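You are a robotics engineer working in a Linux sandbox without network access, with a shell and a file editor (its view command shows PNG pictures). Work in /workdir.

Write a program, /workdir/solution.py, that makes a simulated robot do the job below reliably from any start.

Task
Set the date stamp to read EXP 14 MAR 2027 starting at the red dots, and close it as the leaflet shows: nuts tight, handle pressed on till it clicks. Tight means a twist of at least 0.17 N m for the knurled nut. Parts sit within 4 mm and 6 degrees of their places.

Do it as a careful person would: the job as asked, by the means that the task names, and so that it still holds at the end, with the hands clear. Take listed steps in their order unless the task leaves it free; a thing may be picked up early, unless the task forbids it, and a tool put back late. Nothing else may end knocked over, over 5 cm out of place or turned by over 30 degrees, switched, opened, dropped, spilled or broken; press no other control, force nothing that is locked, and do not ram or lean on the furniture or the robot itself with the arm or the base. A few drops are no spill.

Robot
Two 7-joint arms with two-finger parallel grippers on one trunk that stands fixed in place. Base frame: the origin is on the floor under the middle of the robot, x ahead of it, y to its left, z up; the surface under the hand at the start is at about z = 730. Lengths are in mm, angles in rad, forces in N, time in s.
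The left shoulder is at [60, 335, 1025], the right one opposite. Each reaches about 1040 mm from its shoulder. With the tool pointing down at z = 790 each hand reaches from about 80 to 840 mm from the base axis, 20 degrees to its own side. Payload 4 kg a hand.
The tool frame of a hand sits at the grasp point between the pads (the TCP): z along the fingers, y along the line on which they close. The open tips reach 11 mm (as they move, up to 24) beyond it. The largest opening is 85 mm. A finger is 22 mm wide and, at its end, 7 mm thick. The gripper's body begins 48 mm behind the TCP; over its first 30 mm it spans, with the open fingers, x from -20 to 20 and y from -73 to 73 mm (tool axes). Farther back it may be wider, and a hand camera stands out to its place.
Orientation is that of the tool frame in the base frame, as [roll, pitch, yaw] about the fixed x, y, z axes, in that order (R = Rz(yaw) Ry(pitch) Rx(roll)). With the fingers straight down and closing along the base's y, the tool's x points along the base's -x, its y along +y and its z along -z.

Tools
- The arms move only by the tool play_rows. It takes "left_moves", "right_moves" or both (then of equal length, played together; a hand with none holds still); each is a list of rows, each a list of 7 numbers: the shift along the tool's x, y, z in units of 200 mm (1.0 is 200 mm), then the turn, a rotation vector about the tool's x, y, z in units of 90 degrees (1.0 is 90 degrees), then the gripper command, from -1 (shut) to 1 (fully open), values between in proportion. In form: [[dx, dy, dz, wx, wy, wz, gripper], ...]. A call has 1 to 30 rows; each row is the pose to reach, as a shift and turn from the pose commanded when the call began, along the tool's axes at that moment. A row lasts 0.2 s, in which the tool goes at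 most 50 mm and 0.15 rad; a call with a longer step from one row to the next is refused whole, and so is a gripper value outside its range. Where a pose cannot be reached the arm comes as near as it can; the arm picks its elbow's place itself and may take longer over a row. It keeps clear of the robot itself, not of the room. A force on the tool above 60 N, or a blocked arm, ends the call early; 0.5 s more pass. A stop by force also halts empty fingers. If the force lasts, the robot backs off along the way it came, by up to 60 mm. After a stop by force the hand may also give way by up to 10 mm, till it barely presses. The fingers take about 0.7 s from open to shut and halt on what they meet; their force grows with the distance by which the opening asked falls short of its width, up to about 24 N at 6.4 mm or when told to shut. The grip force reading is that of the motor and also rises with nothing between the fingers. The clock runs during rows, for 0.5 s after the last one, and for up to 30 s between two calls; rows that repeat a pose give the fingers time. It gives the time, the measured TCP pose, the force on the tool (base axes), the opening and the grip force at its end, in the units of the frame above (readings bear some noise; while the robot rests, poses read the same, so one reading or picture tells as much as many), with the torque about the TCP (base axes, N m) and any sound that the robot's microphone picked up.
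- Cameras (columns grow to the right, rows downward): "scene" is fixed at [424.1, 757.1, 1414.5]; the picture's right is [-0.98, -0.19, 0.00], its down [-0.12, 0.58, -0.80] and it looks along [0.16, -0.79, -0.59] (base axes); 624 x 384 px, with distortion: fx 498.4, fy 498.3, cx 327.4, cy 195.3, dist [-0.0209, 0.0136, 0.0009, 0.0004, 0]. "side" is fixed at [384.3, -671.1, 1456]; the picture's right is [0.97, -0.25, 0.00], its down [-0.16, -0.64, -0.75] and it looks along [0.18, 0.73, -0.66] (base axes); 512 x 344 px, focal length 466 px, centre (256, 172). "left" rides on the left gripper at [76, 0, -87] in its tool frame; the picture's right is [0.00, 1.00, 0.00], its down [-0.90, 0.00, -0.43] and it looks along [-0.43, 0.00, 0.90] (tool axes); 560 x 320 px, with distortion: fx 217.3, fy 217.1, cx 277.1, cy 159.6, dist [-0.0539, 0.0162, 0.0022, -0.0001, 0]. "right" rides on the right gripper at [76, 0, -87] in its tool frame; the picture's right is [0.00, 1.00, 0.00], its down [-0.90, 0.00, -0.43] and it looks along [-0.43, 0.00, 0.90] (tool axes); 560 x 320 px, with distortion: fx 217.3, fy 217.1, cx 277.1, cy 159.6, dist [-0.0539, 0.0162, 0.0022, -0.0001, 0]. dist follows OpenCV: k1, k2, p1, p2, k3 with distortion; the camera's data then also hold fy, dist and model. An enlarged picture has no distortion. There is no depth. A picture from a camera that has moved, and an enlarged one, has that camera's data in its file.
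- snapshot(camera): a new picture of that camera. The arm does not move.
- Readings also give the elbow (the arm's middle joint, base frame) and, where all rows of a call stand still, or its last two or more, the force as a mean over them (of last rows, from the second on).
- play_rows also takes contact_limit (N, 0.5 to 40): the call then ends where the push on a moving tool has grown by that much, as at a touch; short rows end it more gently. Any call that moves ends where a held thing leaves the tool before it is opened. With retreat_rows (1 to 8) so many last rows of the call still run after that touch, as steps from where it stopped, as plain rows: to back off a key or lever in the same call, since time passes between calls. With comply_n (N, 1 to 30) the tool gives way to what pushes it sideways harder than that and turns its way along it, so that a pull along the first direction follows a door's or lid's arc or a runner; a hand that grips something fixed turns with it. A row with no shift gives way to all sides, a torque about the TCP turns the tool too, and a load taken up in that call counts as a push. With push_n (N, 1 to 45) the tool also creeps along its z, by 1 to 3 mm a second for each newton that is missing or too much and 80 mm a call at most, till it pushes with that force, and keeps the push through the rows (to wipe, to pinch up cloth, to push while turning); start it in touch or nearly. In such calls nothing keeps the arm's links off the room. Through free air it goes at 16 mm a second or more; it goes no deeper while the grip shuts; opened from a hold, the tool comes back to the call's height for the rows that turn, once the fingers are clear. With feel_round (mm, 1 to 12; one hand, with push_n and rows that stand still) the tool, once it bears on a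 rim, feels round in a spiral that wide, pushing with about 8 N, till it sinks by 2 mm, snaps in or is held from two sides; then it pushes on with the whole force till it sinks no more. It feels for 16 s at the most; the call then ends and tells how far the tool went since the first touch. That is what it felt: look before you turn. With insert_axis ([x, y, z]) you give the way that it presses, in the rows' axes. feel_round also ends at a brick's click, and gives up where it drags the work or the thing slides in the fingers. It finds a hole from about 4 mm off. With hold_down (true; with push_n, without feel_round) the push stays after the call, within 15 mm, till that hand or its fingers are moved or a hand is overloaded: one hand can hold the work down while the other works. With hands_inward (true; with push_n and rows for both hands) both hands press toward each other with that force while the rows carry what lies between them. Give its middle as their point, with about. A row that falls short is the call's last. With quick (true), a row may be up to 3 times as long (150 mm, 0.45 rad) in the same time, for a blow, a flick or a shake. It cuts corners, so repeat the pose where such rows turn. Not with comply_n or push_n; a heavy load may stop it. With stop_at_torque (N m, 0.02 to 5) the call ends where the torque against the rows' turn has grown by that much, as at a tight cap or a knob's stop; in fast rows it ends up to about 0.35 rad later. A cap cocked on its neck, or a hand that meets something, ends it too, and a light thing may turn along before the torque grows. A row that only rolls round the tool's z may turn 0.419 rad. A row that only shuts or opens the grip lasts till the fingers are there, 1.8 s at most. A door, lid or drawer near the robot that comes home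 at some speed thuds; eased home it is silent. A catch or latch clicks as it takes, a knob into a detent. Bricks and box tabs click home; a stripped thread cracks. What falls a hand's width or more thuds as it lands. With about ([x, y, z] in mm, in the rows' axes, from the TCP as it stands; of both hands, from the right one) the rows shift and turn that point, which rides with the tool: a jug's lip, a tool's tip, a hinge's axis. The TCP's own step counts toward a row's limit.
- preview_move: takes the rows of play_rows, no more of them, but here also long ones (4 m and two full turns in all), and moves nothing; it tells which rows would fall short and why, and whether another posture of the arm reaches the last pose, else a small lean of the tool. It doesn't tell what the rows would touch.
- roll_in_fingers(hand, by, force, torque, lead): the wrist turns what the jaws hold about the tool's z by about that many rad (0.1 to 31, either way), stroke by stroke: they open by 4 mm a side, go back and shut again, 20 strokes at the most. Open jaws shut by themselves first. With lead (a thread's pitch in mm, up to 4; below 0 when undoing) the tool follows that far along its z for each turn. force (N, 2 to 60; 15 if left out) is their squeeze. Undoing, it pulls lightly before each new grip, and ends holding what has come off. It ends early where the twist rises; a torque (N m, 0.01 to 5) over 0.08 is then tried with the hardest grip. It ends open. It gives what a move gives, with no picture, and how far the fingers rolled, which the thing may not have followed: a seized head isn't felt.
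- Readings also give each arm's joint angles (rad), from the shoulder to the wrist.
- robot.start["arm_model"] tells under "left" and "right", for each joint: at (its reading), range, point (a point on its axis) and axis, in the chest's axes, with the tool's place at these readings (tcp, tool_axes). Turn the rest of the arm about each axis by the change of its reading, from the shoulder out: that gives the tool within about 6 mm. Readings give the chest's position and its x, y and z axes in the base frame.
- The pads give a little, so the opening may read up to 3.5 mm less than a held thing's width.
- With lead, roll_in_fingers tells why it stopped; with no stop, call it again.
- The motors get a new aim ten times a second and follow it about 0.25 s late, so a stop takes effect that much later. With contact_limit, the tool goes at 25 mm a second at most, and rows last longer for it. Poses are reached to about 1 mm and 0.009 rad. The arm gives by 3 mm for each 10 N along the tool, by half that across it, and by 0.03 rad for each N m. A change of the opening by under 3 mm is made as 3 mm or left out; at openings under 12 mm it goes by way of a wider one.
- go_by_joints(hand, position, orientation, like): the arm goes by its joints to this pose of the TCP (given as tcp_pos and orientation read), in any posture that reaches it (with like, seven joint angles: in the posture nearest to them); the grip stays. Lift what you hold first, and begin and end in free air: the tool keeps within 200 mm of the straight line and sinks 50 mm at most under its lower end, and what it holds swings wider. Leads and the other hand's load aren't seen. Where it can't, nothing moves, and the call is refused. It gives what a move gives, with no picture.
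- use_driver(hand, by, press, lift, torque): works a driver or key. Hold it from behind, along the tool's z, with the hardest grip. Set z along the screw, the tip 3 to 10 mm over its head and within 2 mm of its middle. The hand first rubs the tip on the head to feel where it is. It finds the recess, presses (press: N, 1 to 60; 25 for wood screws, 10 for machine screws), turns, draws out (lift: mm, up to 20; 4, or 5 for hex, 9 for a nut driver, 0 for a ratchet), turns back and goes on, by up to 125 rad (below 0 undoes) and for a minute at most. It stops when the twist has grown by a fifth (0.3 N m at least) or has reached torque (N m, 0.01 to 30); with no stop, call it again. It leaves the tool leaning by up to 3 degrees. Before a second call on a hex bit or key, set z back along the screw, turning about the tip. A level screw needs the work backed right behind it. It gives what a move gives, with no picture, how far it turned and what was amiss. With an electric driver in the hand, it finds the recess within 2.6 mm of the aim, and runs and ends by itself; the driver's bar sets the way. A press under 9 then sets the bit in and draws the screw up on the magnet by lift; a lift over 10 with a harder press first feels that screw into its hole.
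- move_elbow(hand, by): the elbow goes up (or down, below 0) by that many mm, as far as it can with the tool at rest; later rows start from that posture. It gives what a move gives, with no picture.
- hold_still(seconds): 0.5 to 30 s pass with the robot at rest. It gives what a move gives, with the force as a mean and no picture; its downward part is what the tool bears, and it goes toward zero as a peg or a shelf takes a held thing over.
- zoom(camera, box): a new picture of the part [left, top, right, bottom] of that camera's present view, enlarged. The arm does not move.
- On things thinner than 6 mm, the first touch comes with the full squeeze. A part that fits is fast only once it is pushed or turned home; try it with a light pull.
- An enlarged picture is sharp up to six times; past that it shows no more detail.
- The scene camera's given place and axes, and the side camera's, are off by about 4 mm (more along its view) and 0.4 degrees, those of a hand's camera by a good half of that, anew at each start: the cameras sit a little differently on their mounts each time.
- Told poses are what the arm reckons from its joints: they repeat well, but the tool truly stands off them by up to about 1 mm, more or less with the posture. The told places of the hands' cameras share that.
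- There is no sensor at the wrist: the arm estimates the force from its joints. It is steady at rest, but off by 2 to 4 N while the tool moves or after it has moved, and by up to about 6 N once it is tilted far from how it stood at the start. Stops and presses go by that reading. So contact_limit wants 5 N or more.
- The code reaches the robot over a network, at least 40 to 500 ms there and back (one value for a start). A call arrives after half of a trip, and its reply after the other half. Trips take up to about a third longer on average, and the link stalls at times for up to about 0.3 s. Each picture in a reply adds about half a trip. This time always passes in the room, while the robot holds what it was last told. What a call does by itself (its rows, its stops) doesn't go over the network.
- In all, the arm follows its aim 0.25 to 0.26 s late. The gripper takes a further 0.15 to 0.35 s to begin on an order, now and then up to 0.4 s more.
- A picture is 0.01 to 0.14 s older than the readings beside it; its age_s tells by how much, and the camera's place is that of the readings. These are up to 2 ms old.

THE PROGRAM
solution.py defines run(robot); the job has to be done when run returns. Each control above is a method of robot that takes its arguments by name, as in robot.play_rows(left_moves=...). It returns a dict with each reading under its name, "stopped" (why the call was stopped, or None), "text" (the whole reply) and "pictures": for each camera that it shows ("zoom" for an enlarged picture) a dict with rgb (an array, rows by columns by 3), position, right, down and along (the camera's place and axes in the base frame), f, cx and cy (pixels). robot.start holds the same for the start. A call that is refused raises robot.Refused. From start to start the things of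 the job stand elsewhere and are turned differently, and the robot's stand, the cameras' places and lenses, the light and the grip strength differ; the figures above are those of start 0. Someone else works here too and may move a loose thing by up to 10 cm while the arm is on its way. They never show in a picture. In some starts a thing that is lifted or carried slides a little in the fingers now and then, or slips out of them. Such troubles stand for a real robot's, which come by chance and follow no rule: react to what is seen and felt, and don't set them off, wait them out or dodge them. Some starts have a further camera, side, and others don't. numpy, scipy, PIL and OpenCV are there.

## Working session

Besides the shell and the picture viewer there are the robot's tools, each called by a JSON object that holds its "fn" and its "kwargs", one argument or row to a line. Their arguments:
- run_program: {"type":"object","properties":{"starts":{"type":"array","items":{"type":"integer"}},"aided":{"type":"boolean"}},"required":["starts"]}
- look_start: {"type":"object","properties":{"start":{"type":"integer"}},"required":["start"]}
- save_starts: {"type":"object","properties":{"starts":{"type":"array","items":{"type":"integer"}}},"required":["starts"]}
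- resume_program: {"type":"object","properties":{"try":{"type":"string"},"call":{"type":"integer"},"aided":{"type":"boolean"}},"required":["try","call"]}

Start 0 reads:
clock: 0.0
left_tcp_pos: [514.4, 178.1, 1029.7]
left_orientation: [3.142, 0.002, 3.141]
left_contact_force: [0.0, 0.0, 0.0]
left_torque: [0.0, 0.0, 0.0]
left_width: 85.3
left_grip_force: 0.1
left_joint angles: [-0.068, 0.497, -0.641, 1.356, 0.295, 1.381, 2.573]
left_elbow: [257.2, 349.8, 1396.1]
right_tcp_pos: [487.7, -240.1, 1071.3]
right_orientation: [3.142, 0.0, 3.142]
right_contact_force: [0.0, 0.0, 0.0]
right_torque: [0.0, 0.0, 0.0]
right_width: 85.3
right_grip_force: 0.0
right_joint angles: [-0.476, 0.527, -1.152, 1.386, 0.478, 1.529, 2.501]
right_elbow: [240.0, -433.1, 1391.0]
chest position: [0.0, 0.0, 1024.8]
chest axes: [[1.0, 0.0, 0.0], [0.0, 1.0, 0.0], [0.0, 0.0, 1.0]]
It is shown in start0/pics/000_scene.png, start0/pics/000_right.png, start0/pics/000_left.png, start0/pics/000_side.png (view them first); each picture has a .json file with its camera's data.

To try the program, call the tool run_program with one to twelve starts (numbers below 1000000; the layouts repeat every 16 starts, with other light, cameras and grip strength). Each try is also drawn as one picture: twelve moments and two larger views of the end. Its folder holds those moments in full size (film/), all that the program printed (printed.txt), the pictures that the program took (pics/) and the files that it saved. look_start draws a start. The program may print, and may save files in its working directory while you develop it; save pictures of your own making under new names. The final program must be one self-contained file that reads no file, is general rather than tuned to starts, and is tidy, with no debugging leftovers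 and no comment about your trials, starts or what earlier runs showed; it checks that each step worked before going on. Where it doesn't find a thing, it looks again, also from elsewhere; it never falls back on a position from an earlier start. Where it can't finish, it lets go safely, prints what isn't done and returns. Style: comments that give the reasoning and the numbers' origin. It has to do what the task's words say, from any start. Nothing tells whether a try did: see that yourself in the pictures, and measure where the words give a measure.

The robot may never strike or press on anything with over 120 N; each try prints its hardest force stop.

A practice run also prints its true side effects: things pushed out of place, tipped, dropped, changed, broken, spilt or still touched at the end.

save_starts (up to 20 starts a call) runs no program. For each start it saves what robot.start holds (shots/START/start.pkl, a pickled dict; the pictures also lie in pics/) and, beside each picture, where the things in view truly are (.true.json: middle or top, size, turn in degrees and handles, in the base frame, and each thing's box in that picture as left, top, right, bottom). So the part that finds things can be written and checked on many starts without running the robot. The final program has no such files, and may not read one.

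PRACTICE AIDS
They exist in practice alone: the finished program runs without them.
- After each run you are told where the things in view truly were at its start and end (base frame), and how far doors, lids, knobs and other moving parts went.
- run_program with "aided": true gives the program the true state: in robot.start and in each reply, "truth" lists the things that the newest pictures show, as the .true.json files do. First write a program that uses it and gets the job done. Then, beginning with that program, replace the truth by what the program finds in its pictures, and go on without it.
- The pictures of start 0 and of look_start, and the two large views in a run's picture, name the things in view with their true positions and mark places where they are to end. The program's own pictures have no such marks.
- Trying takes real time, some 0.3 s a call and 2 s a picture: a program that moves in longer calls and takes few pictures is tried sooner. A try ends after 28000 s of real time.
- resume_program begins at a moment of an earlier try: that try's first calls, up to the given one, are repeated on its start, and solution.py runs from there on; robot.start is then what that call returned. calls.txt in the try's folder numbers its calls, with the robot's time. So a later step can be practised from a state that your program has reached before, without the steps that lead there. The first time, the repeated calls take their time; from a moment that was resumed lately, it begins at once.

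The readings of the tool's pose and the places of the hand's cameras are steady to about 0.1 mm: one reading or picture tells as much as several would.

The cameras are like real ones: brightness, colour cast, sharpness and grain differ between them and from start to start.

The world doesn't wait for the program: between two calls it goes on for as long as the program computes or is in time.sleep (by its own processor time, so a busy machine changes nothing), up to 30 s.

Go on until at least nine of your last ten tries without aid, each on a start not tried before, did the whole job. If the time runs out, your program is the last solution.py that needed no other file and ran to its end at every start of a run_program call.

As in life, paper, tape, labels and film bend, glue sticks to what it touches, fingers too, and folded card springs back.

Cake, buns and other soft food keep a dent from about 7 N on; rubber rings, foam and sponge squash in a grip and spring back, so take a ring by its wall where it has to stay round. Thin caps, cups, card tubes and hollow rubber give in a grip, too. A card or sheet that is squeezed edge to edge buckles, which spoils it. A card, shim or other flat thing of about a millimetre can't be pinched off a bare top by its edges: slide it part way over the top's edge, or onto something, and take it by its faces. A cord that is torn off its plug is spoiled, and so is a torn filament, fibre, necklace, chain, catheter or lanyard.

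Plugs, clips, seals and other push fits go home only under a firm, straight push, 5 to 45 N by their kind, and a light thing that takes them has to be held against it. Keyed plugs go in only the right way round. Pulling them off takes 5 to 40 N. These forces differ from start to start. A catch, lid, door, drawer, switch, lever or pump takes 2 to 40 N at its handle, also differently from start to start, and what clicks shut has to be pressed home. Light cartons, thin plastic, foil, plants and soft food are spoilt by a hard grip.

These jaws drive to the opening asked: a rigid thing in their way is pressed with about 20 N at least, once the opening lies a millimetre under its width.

```bash
cd /workdir; ls -laR . | head -50; cat start0/pics/*.json; nproc; free -g; python3 -c "import cv2, numpy, scipy; print(cv2.__version__, numpy.__version__, scipy.__version__)"
```

```text
.:
total 16
drwxr-xr-x  4 agent agent 4096 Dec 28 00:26 .
drwxr-xr-x 22 root  root  4096 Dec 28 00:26 ..
drwxr-xr-x  2 agent agent 4096 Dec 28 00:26 pics
drwxr-xr-x  3 agent agent 4096 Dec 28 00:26 start0

./pics:
total 8
drwxr-xr-x 2 agent agent 4096 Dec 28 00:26 .
drwxr-xr-x 4 agent agent 4096 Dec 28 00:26 ..

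./start0:
total 12
drwxr-xr-x 3 agent agent 4096 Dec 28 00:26 .
drwxr-xr-x 4 agent agent 4096 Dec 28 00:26 ..
drwxr-xr-x 2 agent agent 4096 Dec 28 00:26 pics

./start0/pics:
total 1200
drwxr-xr-x 2 agent agent   4096 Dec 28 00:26 .
drwxr-xr-x 3 agent agent   4096 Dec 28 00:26 ..
-rw-r--r-- 1 agent agent    269 Jan  1  1970 000_left.json
-rw-r--r-- 1 agent agent 232648 Jan  1  1970 000_left.png
-rw-r--r-- 1 agent agent    275 Jan  1  1970 000_right.json
-rw-r--r-- 1 agent agent 278886 Jan  1  1970 000_right.png
-rw-r--r-- 1 agent agent    272 Jan  1  1970 000_scene.json
-rw-r--r-- 1 agent agent 357953 Jan  1  1970 000_scene.png
-rw-r--r-- 1 agent agent    196 Jan  1  1970 000_side.json
-rw-r--r-- 1 agent agent 327134 Jan  1  1970 000_side.png
{"position": [438.9, 177.8, 1115.5], "right": [-0.0009, 1.0, 0.0], "down": [0.9018, 0.0007, 0.4321], "along": [0.4321, 0.0004, -0.9018], "f": 217.3, "cx": 277.1, "cy": 159.6, "fy": 217.1, "dist": [-0.0539, 0.0162, 0.0022, -0.0001, 0], "model": "radial", "age_s": 0.034}{"position": [412.0, -240.3, 1157.6], "right": [-0.0005, 1.0, -0.0003], "down": [0.9026, 0.0006, 0.4304], "along": [0.4304, -0.0001, -0.9026], "f": 217.3, "cx": 277.1, "cy": 159.6, "fy": 217.1, "dist": [-0.0539, 0.0162, 0.0022, -0.0001, 0], "model": "radial", "age_s": 0.031}{"position": [424.1, 757.1, 1414.5], "right": [-0.9811, -0.1933, 0.0], "down": [-0.115, 0.5837, -0.8037], "along": [0.1554, -0.7886, -0.595], "f": 498.4, "cx": 327.4, "cy": 195.3, "fy": 498.3, "dist": [-0.0209, 0.0136, 0.0009, 0.0004, 0], "model": "radial", "age_s": 0.09}{"position": [384.3, -671.1, 1456.0], "right": [0.9692, -0.2464, 0.0], "down": [-0.1634, -0.6429, -0.7483], "along": [0.1844, 0.7252, -0.6634], "f": 466.0, "cx": 256.0, "cy": 172.0, "age_s": 0.12}2
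               total        used        free      shared  buff/cache   available
Mem:               3           0           3           0           0           3
Swap:              0           0           0
4.12.0 2.3.5 1.16.1
```

View /workdir/start0/pics/000_scene.png

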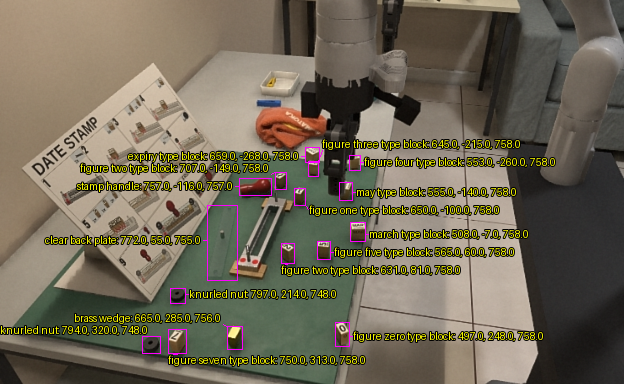

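View /workdir/start0/pics/000_right.png

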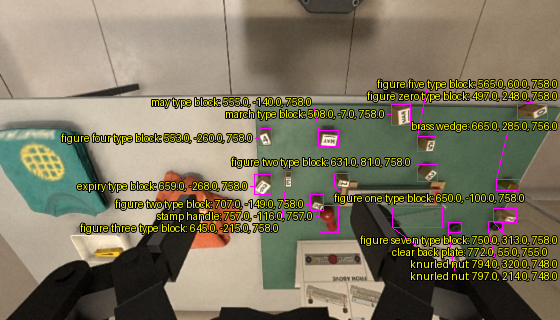

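View /workdir/start0/pics/000_left.png

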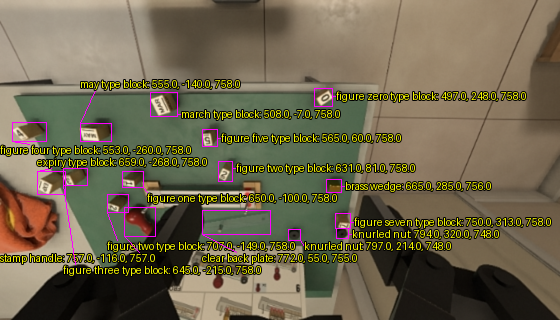

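View /workdir/start0/pics/000_side.png

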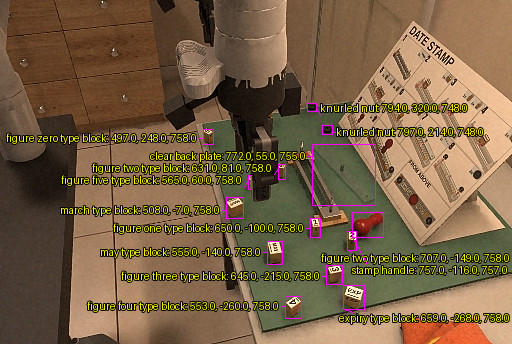

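{"fn": "save_starts", "kwargs": {
  "starts": [0,1,2,3,4,5,6,7,8,9,10,11,12,13,14,15]
}}

```text
shots/0: start.pkl, pics/000_scene.true.json, pics/000_right.true.json, pics/000_left.true.json, pics/000_side.true.json
shots/1: start.pkl, pics/000_scene.true.json, pics/000_right.true.json, pics/000_left.true.json, pics/000_side.true.json
shots/2: start.pkl, pics/000_scene.true.json, pics/000_right.true.json, pics/000_left.true.json, pics/000_side.true.json
shots/3: start.pkl, pics/000_scene.true.json, pics/000_right.true.json, pics/000_left.true.json, pics/000_side.true.json
shots/4: start.pkl, pics/000_scene.true.json, pics/000_right.true.json, pics/000_left.true.json, pics/000_side.true.json
shots/5: start.pkl, pics/000_scene.true.json, pics/000_right.true.json, pics/000_left.true.json, pics/000_side.true.json
shots/6: start.pkl, pics/000_scene.true.json, pics/000_right.true.json, pics/000_left.true.json, pics/000_side.true.json
shots/7: start.pkl, pics/000_scene.true.json, pics/000_right.true.json, pics/000_left.true.json, pics/000_side.true.json
shots/8: start.pkl, pics/000_scene.true.json, pics/000_right.true.json, pics/000_left.true.json, pics/000_side.true.json
shots/9: start.pkl, pics/000_scene.true.json, pics/000_right.true.json, pics/000_left.true.json, pics/000_side.true.json
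shots/10: start.pkl, pics/000_scene.true.json, pics/000_right.true.json, pics/000_left.true.json, pics/000_side.true.json
shots/11: start.pkl, pics/000_scene.true.json, pics/000_right.true.json, pics/000_left.true.json, pics/000_side.true.json
shots/12: start.pkl, pics/000_scene.true.json, pics/000_right.true.json, pics/000_left.true.json, pics/000_side.true.json
shots/13: start.pkl, pics/000_scene.true.json, pics/000_right.true.json, pics/000_left.true.json, pics/000_side.true.json
shots/14: start.pkl, pics/000_scene.true.json, pics/000_right.true.json, pics/000_left.true.json, pics/000_side.true.json
shots/15: start.pkl, pics/000_scene.true.json, pics/000_right.true.json, pics/000_left.true.json, pics/000_side.true.json
```

```bash
cd /workdir; cat > solution.py <<'E'
import numpy as np
def run(robot):
    s=robot.start
    for k,v in s.items():
        if k!='pictures': print(k, repr(v)[:3000])
    for k,v in s['pictures'].items():
        print(k,{a:(b if a!='rgb' else b.shape) for a,b in v.items()})
    print([m for m in dir(robot) if not m.startswith('_')])
    r=robot.zoom(camera='scene',box=[10,50,230,310])
    print(r['text'])
    print({a:(b if a!='rgb' else b.shape) for a,b in r['pictures']['zoom'].items()})
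    r=robot.zoom(camera='side',box=[330,10,512,250])
    r=robot.zoom(camera='scene',box=[190,170,320,290])
    r=robot.zoom(camera='side',box=[270,130,400,250])
    r=robot.zoom(camera='left',box=[120,150,300,250])
E
```

```text
(no output)
```

{"fn": "run_program", "kwargs": {
  "starts": [0],
  "aided": true
}}

```text
start 0: the program ran to its end; ended at 1 s after 5 calls; force stops 0; side effects: none; picture: runs/002_start0/film.png
truly, at the start (base frame, mm): expiry type block middle [659.0, -268.0, 758.0], turned -38.0 degrees; figure one type block middle [650.0, -100.0, 758.0], turned -10.0 degrees; figure four type block middle [553.0, -260.0, 758.0], turned 112.0 degrees; march type block middle [508.0, -7.0, 758.0], turned -164.0 degrees; figure two type block middle [707.0, -149.0, 758.0], turned -24.0 degrees; figure zero type block middle [497.0, 248.0, 758.0], turned 35.0 degrees; figure two type block middle [631.0, 81.0, 758.0], turned 61.0 degrees; figure seven type block middle [750.0, 313.0, 758.0], turned -7.0 degrees; brass wedge middle [665.0, 285.0, 756.0], turned 176.0 degrees; clear back plate middle [772.0, 55.0, 755.0], turned 102.0 degrees; knurled nut middle [794.0, 320.0, 748.0], turned 83.0 degrees; knurled nut middle [797.0, 214.0, 748.0], turned -61.0 degrees; stamp handle middle [757.0, -116.0, 757.0], turned 86.0 degrees; figure five type block middle [565.0, 60.0, 758.0], turned -87.0 degrees; may type block middle [555.0, -140.0, 758.0], turned -95.0 degrees; figure three type block middle [645.0, -215.0, 758.0], turned -90.0 degrees
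truly, at the end (base frame, mm): expiry type block middle [659.0, -268.0, 758.0], turned -38.0 degrees; figure one type block middle [650.0, -100.0, 758.0], turned -10.0 degrees; figure four type block middle [553.0, -260.0, 758.0], turned 112.0 degrees; march type block middle [508.0, -7.0, 758.0], turned -164.0 degrees; figure two type block middle [707.0, -149.0, 758.0], turned -24.0 degrees; figure zero type block middle [497.0, 248.0, 758.0], turned 35.0 degrees; figure two type block middle [631.0, 81.0, 758.0], turned 61.0 degrees; figure seven type block middle [750.0, 313.0, 758.0], turned -7.0 degrees; brass wedge middle [665.0, 285.0, 756.0], turned 176.0 degrees; clear back plate middle [772.0, 55.0, 755.0], turned 102.0 degrees; knurled nut middle [794.0, 320.0, 748.0], turned 83.0 degrees; knurled nut middle [797.0, 214.0, 748.0], turned -61.0 degrees; stamp handle middle [757.0, -116.0, 757.0], turned 86.0 degrees; figure five type block middle [565.0, 60.0, 758.0], turned -87.0 degrees; may type block middle [555.0, -140.0, 758.0], turned -95.0 degrees; figure three type block middle [645.0, -215.0, 758.0], turned -90.0 degrees
0, -0.0001], [0.0017, -0.0001, -1.0]]}, 'right': {'at': [-0.4756, 0.52726, -1.15157, 1.38666, 0.47822, 1.52804, 2.50088], 'range': [[-3.05433, 3.05433], [-2.19911, 2.19911], [-3.05433, 3.05433], [0.03491, 2.53073], [-3.05433, 3.05433], [-2.04204, 2.04204], [-3.05433, 3.05433]], 'point': [[60.0, -330.0, -128.4], [57.5, -334.8, 0.0], [148.7, -388.9, 181.8], [239.5, -432.8, 366.6], [403.1, -303.6, 360.5], [487.8, -240.1, 355.9], [487.7, -240.1, 188.5]], 'axis': [[0.0, 0.0, 1.0], [0.4579, 0.889, 0.0], [-0.4473, 0.2304, -0.8642], [-0.5153, 0.7234, 0.4595], [-0.8006, -0.5977, 0.0431], [-0.5983, 0.8013, -0.0002], [0.0002, 0.0004, 1.0]],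 'slides': [False, False, False, False, False, False, False], 'tcp': [487.6, -240.1, 46.4], 'tool_axes': [[-1.0, -0.0006, 0.0002], [-0.0006, 1.0, -0.0004], [-0.0002, -0.0004, -1.0]]}}
scene {'position': array([ 424.1,  757.1, 1414.5]), 'right': array([-0.9811, -0.1933,  0.    ]), 'down': array([-0.115 ,  0.5837, -0.8037]), 'along': array([ 0.1554, -0.7886, -0.595 ]), 'f': 498.4, 'cx': 327.4, 'cy': 195.3, 'fy': 498.3, 'dist': array([-0.0209,  0.0136,  0.0009,  0.0004,  0.    ]), 'model': 'radial', 'age_s': 0.09, 'rgb': (384, 624, 3)}
right {'position': array([ 412. , -240.3, 1157.6]), 'right': array([-5.e-04,  1.e+00, -3.e-04]), 'down': array([9.026e-01, 6.000e-04, 4.304e-01]), 'along': array([ 4.304e-01, -1.000e-04, -9.026e-01]), 'f': 217.3, 'cx': 277.1, 'cy': 159.6, 'fy': 217.1, 'dist': array([-0.0539,  0.0162,  0.0022, -0.0001,  0.    ]), 'model': 'radial', 'age_s': 0.031, 'rgb': (320, 560, 3)}
left {'position': array([ 438.9,  177.8, 1115.5]), 'right': array([-9.e-04,  1.e+00,  0.e+00]), 'down': array([9.018e-01, 7.000e-04, 4.321e-01]), 'along': array([ 4.321e-01,  4.000e-04, -9.018e-01]), 'f': 217.3, 'cx': 277.1, 'cy': 159.6, 'fy': 217.1, 'dist': array([-0.0539,  0.0162,  0.0022, -0.0001,  0.    ]), 'model': 'radial', 'age_s': 0.034, 'rgb': (320, 560, 3)}
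side {'position': array([ 384.3, -671.1, 1456. ]), 'right': array([ 0.9692, -0.2464,  0.    ]), 'down': array([-0.1634, -0.6429, -0.7483]), 'along': array([ 0.1844,  0.7252, -0.6634]), 'f': 466.0, 'cx': 256.0, 'cy': 172.0, 'age_s': 0.12, 'rgb': (344, 512, 3)}
['Refused', 'start']
1.46 times; it has an f, cx and cy of its own
{'position': array([ 424.1,  757.1, 1414.5]), 'right': array([-0.9811, -0.1933,  0.    ]), 'down': array([-0.115 ,  0.5837, -0.8037]), 'along': array([ 0.1554, -0.7886, -0.595 ]), 'f': 726.6, 'cx': 483.5, 'cy': 213.8, 'age_s': 0.083, 'rgb': (382, 624, 3)}
```

```bash
cd /workdir; ls -R runs; cat runs/002_start0/calls.txt; head -c 9000 runs/002_start0/printed.txt; echo; cat shots/0/pics/000_scene.true.json
```

```text
runs:
002_start0

runs/002_start0:
calls.txt
film
film.png
pics
printed.txt
solution.py

runs/002_start0/film:
00_0s.png
01_0s.png
02_0s.png
03_0s.png
04_0s.png
05_0s.png
06_1s.png
07_1s.png
08_1s.png
09_1s.png
10_1s.png
11_1s.png

runs/002_start0/pics:
000_left.json
000_left.png
000_right.json
000_right.png
000_scene.json
000_scene.png
000_side.json
000_side.png
001_zoom.json
001_zoom.png
002_zoom.json
002_zoom.png
003_zoom.json
003_zoom.png
004_zoom.json
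004_zoom.png
005_zoom.json
005_zoom.png
1 0.1 s zoom
2 0.2 s zoom
3 0.3 s zoom
4 0.4 s zoom
5 0.5 s zoom
stopped None
text 'clock: 0.0\nleft_tcp_pos: [514.4, 178.1, 1029.7]\nleft_orientation: [3.142, 0.002, 3.141]\nleft_contact_force: [0.0, 0.0, 0.0]\nleft_torque: [0.0, 0.0, 0.0]\nleft_width: 85.3\nleft_grip_force: 0.1\nleft_joint angles: [-0.068, 0.497, -0.641, 1.356, 0.295, 1.381, 2.573]\nleft_elbow: [257.2, 349.8, 1396.1]\nright_tcp_pos: [487.7, -240.1, 1071.3]\nright_orientation: [3.142, 0.0, 3.142]\nright_contact_force: [0.0, 0.0, 0.0]\nright_torque: [0.0, 0.0, 0.0]\nright_width: 85.3\nright_grip_force: 0.0\nright_joint angles: [-0.476, 0.527, -1.152, 1.386, 0.478, 1.529, 2.501]\nright_elbow: [240.0, -433.1, 1391.0]\nchest position: [0.0, 0.0, 1024.8]\nchest axes: [[1.0, 0.0, 0.0], [0.0, 1.0, 0.0], [0.0, 0.0, 1.0]]'
clock 0.0
left_tcp_pos [514.4, 178.1, 1029.7]
left_orientation [3.142, 0.002, 3.141]
left_contact_force [0.0, 0.0, 0.0]
left_torque [0.0, 0.0, 0.0]
left_width 85.3
left_grip_force 0.1
left_joint angles [-0.068, 0.497, -0.641, 1.356, 0.295, 1.381, 2.573]
left_elbow [257.2, 349.8, 1396.1]
right_tcp_pos [487.7, -240.1, 1071.3]
right_orientation [3.142, 0.0, 3.142]
right_contact_force [0.0, 0.0, 0.0]
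right_torque [0.0, 0.0, 0.0]
right_width 85.3
right_grip_force 0.0
right_joint angles [-0.476, 0.527, -1.152, 1.386, 0.478, 1.529, 2.501]
right_elbow [240.0, -433.1, 1391.0]
chest position [0.0, 0.0, 1024.8]
chest axes [[1.0, 0.0, 0.0], [0.0, 1.0, 0.0], [0.0, 0.0, 1.0]]
truth [{'name': 'expiry type block', 'centre': [659.0, -268.0, 758.0], 'size': [28.0, 22.0, 33.0], 'yaw': -38.0, 'tilt': 0, 'foot_top_z': [742.0, 775.0]}, {'name': 'figure one type block', 'centre': [650.0, -100.0, 758.0], 'size': [14.0, 22.0, 33.0], 'yaw': -10.0, 'tilt': 0, 'foot_top_z': [742.0, 775.0]}, {'name': 'figure four type block', 'centre': [553.0, -260.0, 758.0], 'size': [14.0, 22.0, 33.0], 'yaw': 112.0, 'tilt': 0, 'foot_top_z': [742.0, 775.0]}, {'name': 'march type block', 'centre': [508.0, -7.0, 758.0], 'size': [28.0, 22.0, 33.0], 'yaw': -164.0, 'tilt': 0, 'foot_top_z': [742.0, 775.0]}, {'name': 'figure two type block', 'centre': [707.0, -149.0, 758.0], 'size': [14.0, 22.0, 33.0], 'yaw': -24.0, 'tilt': 0, 'foot_top_z': [742.0, 775.0]}, {'name': 'figure zero type block', 'centre': [497.0, 248.0, 758.0], 'size': [14.0, 22.0, 33.0], 'yaw': 35.0, 'tilt': 0, 'foot_top_z': [742.0, 775.0]}, {'name': 'figure two type block', 'centre': [631.0, 81.0, 758.0], 'size': [14.0, 22.0, 33.0], 'yaw': 61.0, 'tilt': 0, 'foot_top_z': [742.0, 775.0]}, {'name': 'figure seven type block', 'centre': [750.0, 313.0, 758.0], 'size': [14.0, 22.0, 33.0], 'yaw': -7.0, 'tilt': 0, 'foot_top_z': [742.0, 775.0]}, {'name': 'brass wedge', 'centre': [665.0, 285.0, 756.0], 'size': [14.0, 22.0, 28.0], 'yaw': 176.0, 'tilt': 0, 'foot_top_z': [742.0, 769.0]}, {'name': 'clear back plate', 'centre': [772.0, 55.0, 755.0], 'size': [214.0, 28.0, 26.0], 'yaw': 102.0, 'tilt': 0, 'foot_top_z': [742.0, 768.0]}, {'name': 'knurled nut', 'centre':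 [794.0, 320.0, 748.0], 'size': [25.0, 24.0, 13.0], 'yaw': 83.0, 'tilt': 0, 'foot_top_z': [742.0, 755.0]}, {'name': 'knurled nut', 'centre': [797.0, 214.0, 748.0], 'size': [25.0, 24.0, 13.0], 'yaw': -61.0, 'tilt': 0, 'foot_top_z': [742.0, 755.0]}, {'name': 'stamp handle', 'centre': [757.0, -116.0, 757.0], 'size': [36.0, 36.0, 69.0], 'yaw': 86.0, 'tilt': 84, 'foot_top_z': [732.0, 782.0]}, {'name': 'figure five type block', 'centre': [565.0, 60.0, 758.0], 'size': [14.0, 22.0, 33.0], 'yaw': -87.0, 'tilt': 0, 'foot_top_z': [742.0, 775.0]}, {'name': 'may type block', 'centre': [555.0, -140.0, 758.0], 'size': [28.0, 22.0, 33.0], 'yaw': -95.0, 'tilt': 0, 'foot_top_z': [742.0, 775.0]}, {'name': 'figure three type block', 'centre': [645.0, -215.0, 758.0], 'size': [14.0, 22.0, 33.0], 'yaw': -90.0, 'tilt': 0, 'foot_top_z': [742.0, 775.0]}]
arm_model {'left': {'at': [-0.06737, 0.49794, -0.63984, 1.35647, 0.29548, 1.38056, 2.57227], 'range': [[-3.05433, 3.05433], [-2.19911, 2.19911], [-3.05433, 3.05433], [0.03491, 2.53073], [-3.05433, 3.05433], [-2.04204, 2.04204], [-3.05433, 3.05433]], 'point': [[60.0, 330.0, -128.4], [59.6, 335.4, 0.0], [159.5, 348.5, 184.8], [256.8, 349.9, 371.5], [426.3, 234.3, 334.2], [513.9, 178.2, 314.3], [514.1, 178.0, 146.9]], 'axis': [[0.0, 0.0, -1.0], [-0.0673, 0.9977, 0.0], [0.4766, 0.0321, 0.8785], [0.4694, 0.8357, -0.2852], [0.8277, -0.5289, -0.1875], [0.5386, 0.8426, 0.0008], [0.0017, -0.0001, -1.0]], 'slides': [False, False, False, False, False, False, False], 'tcp': [514.3, 178.0, 4.8], 'tool_axes': [[-1.0, -0.0006, -0.0017], [-0.0006, 1.0, -0.0001], [0.0017, -0.0001, -1.0]]}, 'right': {'at': [-0.4756, 0.52726, -1.15157, 1.38666, 0.47822, 1.52804, 2.50088], 'range': [[-3.05433, 3.05433], [-2.19911, 2.19911], [-3.05433, 3.05433], [0.03491, 2.53073], [-3.05433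, 3.05433], [-2.04204, 2.04204], [-3.05433, 3.05433]], 'point': [[60.0, -330.0, -128.4], [57.5, -334.8, 0.0], [148.7, -388.9, 181.8], [239.5, -432.8, 366.6], [403.1, -303.6, 360.5], [487.8, -240.1, 355.9], [487.7, -240.1, 188.5]], 'axis': [[0.0, 0.0, 1.0], [0.4579, 0.889, 0.0], [-0.4473, 0.2304, -0.8642], [-0.5153, 0.7234, 0.4595], [-0.8006, -0.5977, 0.0431], [-0.5983, 0.8013, -0.0002], [0.0002, 0.0004, 1.0]], 'slides': [False, False, False, False, False, False, False], 'tcp': [487.6, -240.1, 46.4], 'tool_axes': [[-1.0, -0.0006, 0.0002], [-0.0006, 1.0, -0.0004], [-0.0002, -0.0004, -1.0]]}}
scene {'position': array([ 424.1,  757.1, 1414.5]), 'right': array([-0.9811, -0.1933,  0.    ]), 'down': array([-0.115 ,  0.5837, -0.8037]), 'along': array([ 0.1554, -0.7886, -0.595 ]), 'f': 498.4, 'cx': 327.4, 'cy': 195.3, 'fy': 498.3, 'dist': array([-0.0209,  0.0136,  0.0009,  0.0004,  0.    ]), 'model': 'radial', 'age_s': 0.09, 'rgb': (384, 624, 3)}
right {'position': array([ 412. , -240.3, 1157.6]), 'right': array([-5.e-04,  1.e+00, -3.e-04]), 'down': array([9.026e-01, 6.000e-04, 4.304e-01]), 'along': array([ 4.304e-01, -1.000e-04, -9.026e-01]), 'f': 217.3, 'cx': 277.1, 'cy': 159.6, 'fy': 217.1, 'dist': array([-0.0539,  0.0162,  0.0022, -0.0001,  0.    ]), 'model': 'radial', 'age_s': 0.031, 'rgb': (320, 560, 3)}
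left {'position': array([ 438.9,  177.8, 1115.5]), 'right': array([-9.e-04,  1.e+00,  0.e+00]), 'down': array([9.018e-01, 7.000e-04, 4.321e-01]), 'along': array([ 4.321e-01,  4.000e-04, -9.018e-01]), 'f': 217.3, 'cx': 277.1, 'cy': 159.6, 'fy': 217.1, 'dist': array([-0.0539,  0.0162,  0.0022, -0.0001,  0.    ]), 'model': 'radial', 'age_s': 0.034, 'rgb': (320, 560, 3)}
side {'position': array([ 384.3, -671.1, 1456. ]), 'right': array([ 0.9692, -0.2464,  0.    ]), 'down': array([-0.1634, -0.6429, -0.7483]), 'along': array([ 0.1844,  0.7252, -0.6634]), 'f': 466.0, 'cx': 256.0, 'cy': 172.0, 'age_s': 0.12, 'rgb': (344, 512, 3)}
['Refused', 'start']
1.46 times; it has an f, cx and cy of its own
{'position': array([ 424.1,  757.1, 1414.5]), 'right': array([-0.9811, -0.1933,  0.    ]), 'down': array([-0.115 ,  0.5837, -0.8037]), 'along': array([ 0.1554, -0.7886, -0.595 ]), 'f': 726.6, 'cx': 483.5, 'cy': 213.8, 'age_s': 0.083, 'rgb': (382, 624, 3)}

{"time_s": 0.0, "things": [{"name": "expiry type block", "centre": [659.0, -268.0, 758.0], "size": [28.0, 22.0, 33.0], "yaw": -38.0, "tilt": 0, "foot_top_z": [742.0, 775.0], "box": [305, 147, 319, 162]}, {"name": "figure one type block", "centre": [650.0, -100.0, 758.0], "size": [14.0, 22.0, 33.0], "yaw": -10.0, "tilt": 0, "foot_top_z": [742.0, 775.0], "box": [294, 188, 305, 205]}, {"name": "figure four type block", "centre": [553.0, -260.0, 758.0], "size": [14.0, 22.0, 33.0], "yaw": 112.0, "tilt": 0, "foot_top_z": [742.0, 775.0], "box": [349, 155, 360, 170]}, {"name": "march type block", "centre": [508.0, -7.0, 758.0], "size": [28.0, 22.0, 33.0], "yaw": -164.0, "tilt": 0, "foot_top_z": [742.0, 775.0], "box": [350, 222, 365, 241]}, {"name": "figure two type block", "centre": [707.0, -149.0, 758.0], "size": [14.0, 22.0, 33.0], "yaw": -24.0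, "tilt": 0, "foot_top_z": [742.0, 775.0], "box": [275, 172, 286, 189]}, {"name": "figure zero type block", "centre": [497.0, 248.0, 758.0], "size": [14.0, 22.0, 33.0], "yaw": 35.0, "tilt": 0, "foot_top_z": [742.0, 775.0], "box": [335, 322, 349, 346]}, {"name": "figure two type block", "centre": [631.0, 81.0, 758.0], "size": [14.0, 22.0, 33.0], "yaw": 61.0, "tilt": 0, "foot_top_z": [742.0, 775.0], "box": [281, 243, 294, 263]}, {"name": "figure seven type block", "centre": [750.0, 313.0, 758.0], "size": [14.0, 22.0, 33.0], "yaw": -7.0, "tilt": 0, "foot_top_z": [742.0, 775.0], "box": [168, 329, 186, 353]}, {"name": "brass wedge", "centre": [665.0, 285.0, 756.0], "size": [14.0, 22.0, 28.0], "yaw": 176.0, "tilt": 0, "foot_top_z": [742.0, 769.0], "box": [227, 326, 242, 349]}, {"name": "clear back plate", "centre": [772.0, 55.0, 755.0], "size": [214.0, 28.0, 26.0], "yaw": 102.0, "tilt": 0, "foot_top_z": [742.0, 768.0], "box": [207, 205, 237, 280]}, {"name": "knurled nut", "centre": [794.0, 320.0, 748.0], "size": [25.0, 24.0, 13.0], "yaw": 83.0, "tilt": 0, "foot_top_z": [742.0, 755.0], "box": [142, 336, 160, 353]}, {"name": "knurled nut", "centre": [797.0, 214.0, 748.0], "size": [25.0, 24.0, 13.0], "yaw": -61.0, "tilt": 0, "foot_top_z": [742.0, 755.0], "box": [170, 288, 185, 303]}, {"name": "stamp handle", "centre": [757.0, -116.0, 757.0], "size": [36.0, 36.0, 69.0], "yaw": 86.0, "tilt": 84, "foot_top_z": [732.0, 782.0], "box": [239, 178, 271, 195]}, {"name": "figure five type block", "centre": [565.0, 60.0, 758.0], "size": [14.0, 22.0, 33.0], "yaw": -87.0, "tilt": 0, "foot_top_z": [742.0, 775.0], "box": [317, 241, 330, 259]}, {"name": "may type block", "centre": [555.0, -140.0, 758.0], "size": [28.0, 22.0, 33.0], "yaw": -95.0, "tilt": 0, "foot_top_z": [742.0, 775.0], "box": [339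, 182, 352, 200]}, {"name": "figure three type block", "centre": [645.0, -215.0, 758.0], "size": [14.0, 22.0, 33.0], "yaw": -90.0, "tilt": 0, "foot_top_z": [742.0, 775.0], "box": [308, 161, 318, 176]}]}
```

View /workdir/runs/002_start0/pics/001_zoom.png

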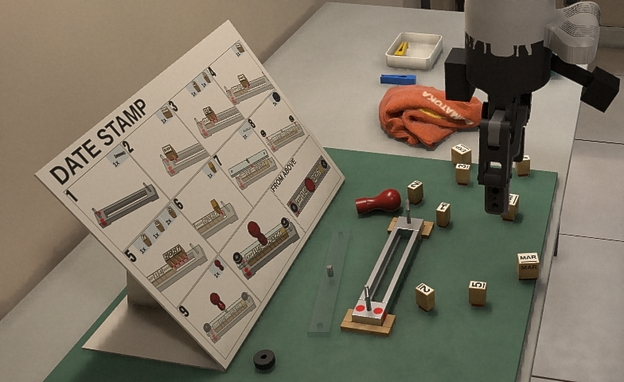

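View /workdir/runs/002_start0/pics/002_zoom.png

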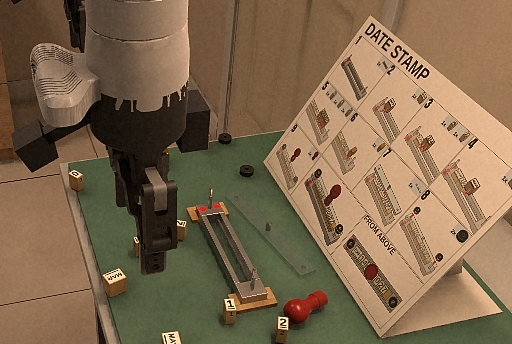

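View /workdir/runs/002_start0/pics/003_zoom.png

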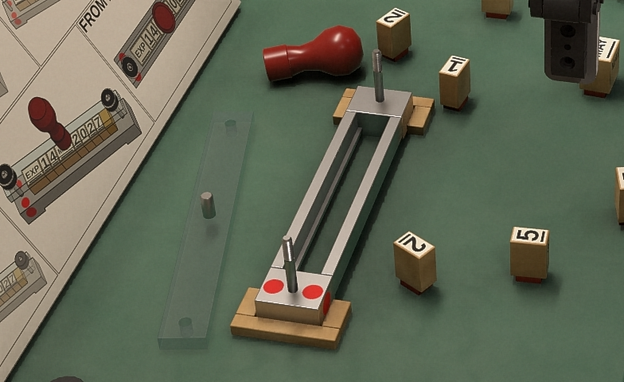

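View /workdir/runs/002_start0/pics/004_zoom.png

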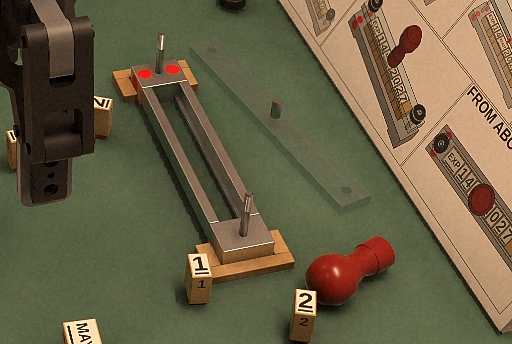

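View /workdir/runs/002_start0/pics/005_zoom.png

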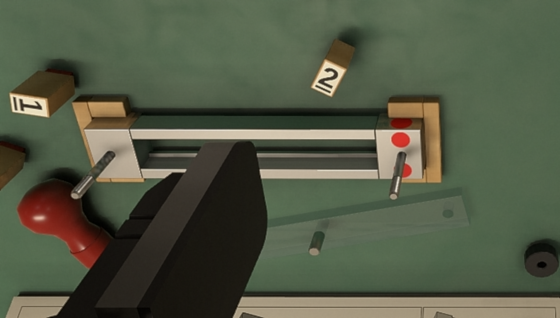

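View /workdir/runs/002_start0/film.png

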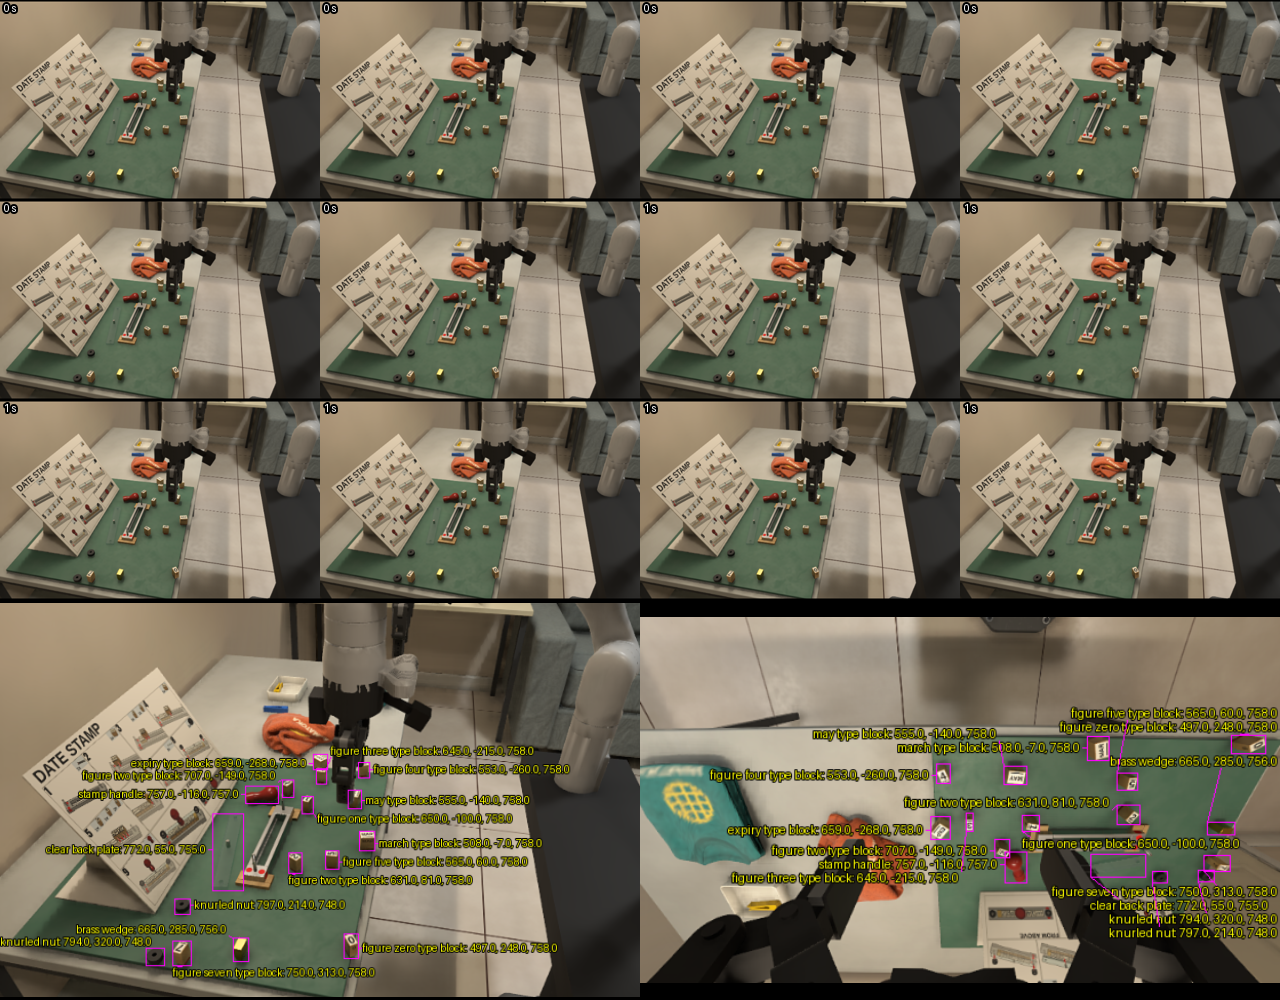

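```bash
cd /workdir; cat > mont.py <<'E'
import sys,cv2,numpy as np
def mont(files,out,cols=2,scale=1.0,label=True):
    ims=[cv2.imread(f) if isinstance(f,str) else f for f in files]
    h=max(i.shape[0] for i in ims); w=max(i.shape[1] for i in ims)
    rows=(len(ims)+cols-1)//cols
    M=np.zeros((rows*h,cols*w,3),np.uint8)
    for k,i in enumerate(ims):
        i=i.copy()
        if label and isinstance(files[k],str): cv2.putText(i,'/'.join(files[k].split('/')[-3:]).replace('pics/','').replace('.png',''),(3,12),0,0.42,(0,255,255),1)
        M[(k//cols)*h:(k//cols)*h+i.shape[0],(k%cols)*w:(k%cols)*w+i.shape[1]]=i
    if scale!=1: M=cv2.resize(M,None,fx=scale,fy=scale,interpolation=cv2.INTER_AREA if scale<1 else cv2.INTER_CUBIC)
    cv2.imwrite(out,M)
if __name__=='__main__':
    mont(sys.argv[4:],sys.argv[1],int(sys.argv[2]),float(sys.argv[3]))
E
mkdir -p v; python3 mont.py v/a.png 3 1 $(for i in 0 1 2 3 4 5 6 7 8; do echo shots/$i/pics/000_scene.png; done); python3 mont.py v/b.png 3 1 $(for i in 9 10 11 12 13 14 15; do echo shots/$i/pics/000_scene.png; done)
python3 - <<'E'
import pickle,json,glob
for i in range(16):
    s=pickle.load(open(f'shots/{i}/start.pkl','rb'))
    T={}
    for f in glob.glob(f'shots/{i}/pics/*.true.json'):
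        for t in json.load(open(f))['things']: T[(t['name'],tuple(t['centre']))]=t
    print(i,list(s['pictures']),s['left_tcp_pos'],s['right_tcp_pos'],s['chest position'],s['pictures']['scene']['position'],s['pictures']['left']['f'],s['pictures']['left']['rgb'].shape,len(T))
    print('   ','; '.join(f"{t['name'].replace(' type block','').replace('figure ','')} {int(t['centre'][0])},{int(t['centre'][1])},{int(t['centre'][2])} y{int(t['yaw'])}"+(f" t{t['tilt']}" if t['tilt'] else '') for t in T.values()))
E
```

```text
0 ['scene', 'right', 'left', 'side'] [514.4, 178.1, 1029.7] [487.7, -240.1, 1071.3] [0.0, 0.0, 1024.8] [ 424.1  757.1 1414.5] 217.3 (320, 560, 3) 16
    expiry 659,-268,758 y-38; one 650,-100,758 y-10; four 553,-260,758 y112; march 508,-7,758 y-164; two 707,-149,758 y-24; zero 497,248,758 y35; two 631,81,758 y61; seven 750,313,758 y-7; brass wedge 665,285,756 y176; clear back plate 772,55,755 y102; knurled nut 794,320,748 y83; knurled nut 797,214,748 y-61; stamp handle 757,-116,757 y86 t84; five 565,60,758 y-87; may 555,-140,758 y-95; three 645,-215,758 y-90
1 ['scene', 'right', 'left', 'side'] [476.9, 260.3, 1058.6] [497.4, -218.9, 1019.5] [0.0, 0.1, 1024.7] [ 978.6 -207.4 1570.2] 217.3 (320, 560, 3) 16
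    expiry 622,-56,758 y-158; one 623,222,758 y58; four 782,224,758 y-84; march 571,200,758 y-47; two 742,-30,758 y-9; zero 607,23,758 y-148; two 613,74,758 y50; seven 559,280,758 y32; brass wedge 511,125,756 y118; clear back plate 790,75,755 y-90; knurled nut 709,316,748 y-179; knurled nut 745,245,748 y-90; stamp handle 703,-163,757 y-149 t84; may 555,-90,758 y-95; three 645,-165,758 y-90; five 565,110,758 y-87
2 ['scene', 'right', 'left', 'side'] [310.5, 572.1, 1086.2] [511.4, -185.4, 1000.9] [0.2, -0.2, 1024.7] [1021.1 -545.4 1390.6] 217.3 (320, 560, 3) 16
    expiry 513,-263,758 y-21; one 625,120,758 y-44; four 607,-106,758 y66; march 507,66,758 y164; two 629,78,758 y-68; zero 508,-100,758 y-172; two 720,337,745 y-90 t51; seven 794,208,758 y53; brass wedge 496,-219,756 y-155; clear back plate 749,11,755 y-86; knurled nut 807,272,748 y15; knurled nut 716,197,748 y-115; stamp handle 714,-143,757 y77 t84; may 555,-140,758 y-95; three 645,-215,758 y-90; five 565,60,758 y-87
3 ['scene', 'right', 'left', 'side'] [500.7, 211.9, 1058.2] [428.5, -167.8, 1089.5] [0.1, -0.1, 1024.8] [1090.1 -497.8 1401.1] 217.3 (320, 560, 3) 16
    expiry 729,51,758 y104; one 282,-59,758 y49; four 437,-98,758 y-46; march 327,-146,758 y-154; two 696,-10,758 y-46; zero 633,-17,758 y145; two 437,32,758 y137; seven 608,-140,758 y-121; brass wedge 640,-82,756 y-54; clear back plate 598,123,755 y171; knurled nut 327,168,748 y86; knurled nut 397,56,748 y75; stamp handle 755,144,757 y87 t84; leaflet 575,284,875 y0; green work board 575,120,740 y0; stamp frame 575,45,772 y0
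4 ['scene', 'right', 'left', 'side'] [433.9, 152.2, 1050.6] [495.0, -225.0, 985.1] [-0.1, -0.1, 1024.8] [1098.5 -336.2 1549.6] 217.3 (320, 560, 3) 16
    expiry 793,-115,758 y-163; one 298,-142,758 y-145; four 505,-85,758 y70; march 449,-126,758 y177; two 763,48,758 y-112; zero 668,90,758 y123; two 632,-46,758 y81; seven 333,48,758 y-88; brass wedge 739,-137,756 y-171; clear back plate 575,140,755 y0; knurled nut 314,191,748 y148; knurled nut 411,60,748 y68; stamp handle 739,101,757 y-155 t83; five 540,-85,758 y3; leaflet 575,284,875 y0; green work board 575,120,740 y0
5 ['scene', 'right', 'left', 'side'] [430.8, 163.6, 1083.1] [515.0, -276.0, 989.3] [0.2, 0.1, 1024.6] [ 183.3  933.4 1493. ] 217.3 (320, 560, 3) 16
    expiry 605,16,758 y-95; one 717,120,758 y144; four 651,-42,758 y-161; march 608,208,758 y74; two 498,-310,758 y-131; zero 715,-179,758 y-107; two 628,67,758 y89; seven 512,-15,758 y167; brass wedge 497,-266,756 y54; clear back plate 790,-25,755 y-90; knurled nut 725,274,748 y64; knurled nut 736,173,748 y25; stamp handle 711,-234,757 y71 t84; may 555,-190,758 y-95; three 645,-265,758 y-90; five 565,10,758 y-87
6 ['scene', 'right', 'left', 'side'] [425.1, 174.6, 1075.4] [493.9, -226.6, 1000.1] [0.0, -0.1, 1024.8] [ 265.1  597.6 1498.8] 217.3 (320, 560, 3) 16
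    expiry 641,-48,758 y-38; one 640,173,758 y-131; four 650,77,758 y-167; march 581,46,758 y112; two 654,-118,758 y-148; zero 628,38,758 y9; two 743,205,758 y-81; seven 523,255,758 y-156; brass wedge 640,-204,756 y-40; clear back plate 790,75,755 y-90; knurled nut 754,354,748 y-104; knurled nut 790,306,748 y74; stamp handle 706,-172,757 y-99 t84; may 555,-90,758 y-95; three 645,-165,758 y-90; five 565,110,758 y-87
7 ['scene', 'right', 'left', 'side'] [494.5, 225.3, 989.1] [427.5, -169.0, 1060.8] [0.2, -0.0, 1024.8] [ 245.7 -646.4 1390.6] 217.3 (320, 560, 3) 16
    expiry 500,-111,758 y-58; one 614,44,758 y-41; four 798,136,758 y-38; march 595,133,758 y-9; two 743,-169,758 y-2; zero 704,-157,758 y-179; two 499,33,758 y38; seven 639,141,758 y-20; brass wedge 654,214,756 y50; clear back plate 790,-25,755 y-90; knurled nut 724,222,748 y75; knurled nut 748,71,748 y-7; stamp handle 751,-260,757 y124 t84; five 565,10,758 y-87; may 555,-190,758 y-95; three 645,-265,758 y-90
8 ['scene', 'right', 'left', 'side'] [486.8, 241.3, 1031.2] [500.2, -211.9, 989.9] [0.1, -0.2, 1024.8] [ 280.5 -769.4 1396.6] 217.3 (320, 560, 3) 16
    expiry 625,-116,758 y45; one 503,197,758 y144; four 702,-368,737 y-123 t90; march 792,161,758 y97; two 718,-305,758 y-119; zero 515,-165,758 y154; two 498,255,758 y-114; seven 580,189,758 y20; brass wedge 582,69,756 y156; clear back plate 790,-25,755 y-90; knurled nut 781,260,748 y176; knurled nut 727,180,748 y-132; stamp handle 757,-255,757 y-28 t84; may 555,-190,758 y-95; three 645,-265,758 y-90; five 565,10,758 y-87
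9 ['scene', 'right', 'left', 'side'] [476.5, 259.6, 1086.6] [525.3, -139.8, 994.2] [-0.1, -0.1, 1024.9] [ 303.6  732.2 1314.3] 217.3 (320, 560, 3) 16
    expiry 651,-209,758 y25; one 574,73,758 y-59; four 711,-189,758 y6; march 633,217,758 y-165; two 526,-201,758 y-42; zero 537,-7,758 y-63; two 707,229,758 y100; seven 585,342,758 y79; brass wedge 728,-126,756 y-178; clear back plate 774,75,755 y-89; knurled nut 727,361,748 y153; knurled nut 718,300,748 y-120; stamp handle 779,-140,757 y-132 t84; may 555,-90,758 y-95; three 645,-165,758 y-90; five 565,110,758 y-87
10 ['scene', 'right', 'left', 'side'] [482.2, 250.8, 1004.1] [504.4, -202.7, 1014.5] [-0.1, 0.2, 1024.6] [ 166.4  949.9 1547.2] 217.3 (320, 560, 3) 16
    expiry 607,-300,746 y66; one 635,311,758 y81; four 605,-164,758 y-162; march 597,178,758 y130; two 632,37,758 y111; zero 503,-111,758 y-144; two 634,107,758 y123; seven 752,147,758 y104; brass wedge 565,-87,756 y-82; clear back plate 799,80,755 y89; knurled nut 817,270,748 y147; knurled nut 713,219,748 y-17; stamp handle 739,-137,757 y-156 t83; may 555,-140,758 y-95; three 645,-215,758 y-90; five 565,60,758 y-87
11 ['scene', 'right', 'left', 'side'] [509.2, 190.2, 1009.0] [489.5, -236.4, 1048.0] [-0.1, -0.0, 1024.8] [1436.5 -595.8 1650.7] 217.3 (320, 560, 3) 16
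    expiry 450,-133,758 y115; one 344,95,758 y50; four 342,-126,758 y77; march 501,-128,758 y-121; two 729,-133,758 y39; zero 376,8,758 y136; two 479,96,758 y147; seven 597,-112,758 y58; brass wedge 878,-80,756 y-84; clear back plate 575,140,755 y0; knurled nut 294,131,748 y105; knurled nut 417,130,748 y-117; stamp handle 793,113,757 y161 t84; leaflet 575,284,875 y0; green work board 575,120,740 y0; stamp frame 575,45,772 y0
12 ['scene', 'right', 'left', 'side'] [486.4, 242.9, 1064.0] [479.5, -256.3, 992.3] [0.0, 0.1, 1024.8] [1047.6 -368.7 1561. ] 217.3 (320, 560, 3) 16
    expiry 669,-75,758 y-38; one 347,-9,758 y160; four 465,12,758 y-79; march 651,-124,758 y-137; two 884,68,758 y-46; zero 512,-175,758 y-35; two 445,88,758 y-31; seven 373,-118,758 y34; brass wedge 834,-100,756 y155; clear back plate 625,90,755 y0; knurled nut 367,120,748 y-59; knurled nut 394,47,748 y-175; stamp handle 853,24,757 y159 t84; leaflet 625,234,875 y0; five 590,-135,758 y3; stamp frame 625,-5,772 y0
13 ['scene', 'right', 'left', 'side'] [438.5, 137.7, 1077.8] [546.2, -307.3, 988.6] [0.0, 0.1, 1025.0] [ 438.6  545.8 1452.1] 217.3 (320, 560, 3) 16
    expiry 597,27,758 y9; one 724,136,758 y-80; four 542,-133,758 y76; march 707,175,758 y100; two 692,-259,758 y-99; zero 511,-222,758 y174; two 567,-53,758 y37; seven 632,-180,758 y-110; brass wedge 569,119,756 y168; clear back plate 799,-266,755 y-89; knurled nut 761,177,748 y133; knurled nut 788,96,748 y110; stamp handle 738,-299,757 y156 t84; may 555,-290,758 y-95; three 645,-365,758 y-90; five 565,-90,758 y-87
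14 ['scene', 'right', 'left', 'side'] [512.3, 180.8, 998.8] [482.6, -249.8, 1047.7] [0.1, 0.0, 1024.8] [ 276.1 1002.5 1512.7] 217.3 (320, 560, 3) 16
    expiry 787,-149,758 y-12; one 682,273,758 y-5; four 499,10,758 y113; march 637,39,758 y-27; two 562,77,758 y-21; zero 504,223,758 y-23; two 741,158,758 y-122; seven 711,354,758 y29; brass wedge 712,-206,756 y-128; clear back plate 790,75,755 y-90; knurled nut 727,261,748 y-20; knurled nut 743,212,748 y-155; stamp handle 724,-161,757 y-53 t83; five 565,110,758 y-87; stamp frame 695,75,772 y-90; may 555,-90,758 y-95
15 ['scene', 'right', 'left', 'side'] [418.2, 190.9, 1088.6] [511.2, -184.1, 990.8] [0.0, 0.1, 1024.8] [ 148.7  900.3 1581.9] 217.3 (320, 560, 3) 16
    expiry 637,-37,758 y102; one 753,320,758 y128; four 534,194,758 y54; march 803,168,758 y56; two 610,-179,758 y-6; zero 511,-49,758 y-46; two 603,134,758 y172; seven 589,253,758 y-57; brass wedge 650,27,756 y-133; clear back plate 790,25,755 y-90; knurled nut 717,176,748 y86; knurled nut 745,88,748 y-165; stamp handle 739,-115,757 y135 t84; may 555,-140,758 y-95; three 645,-215,758 y-90; five 565,60,758 y-87
```

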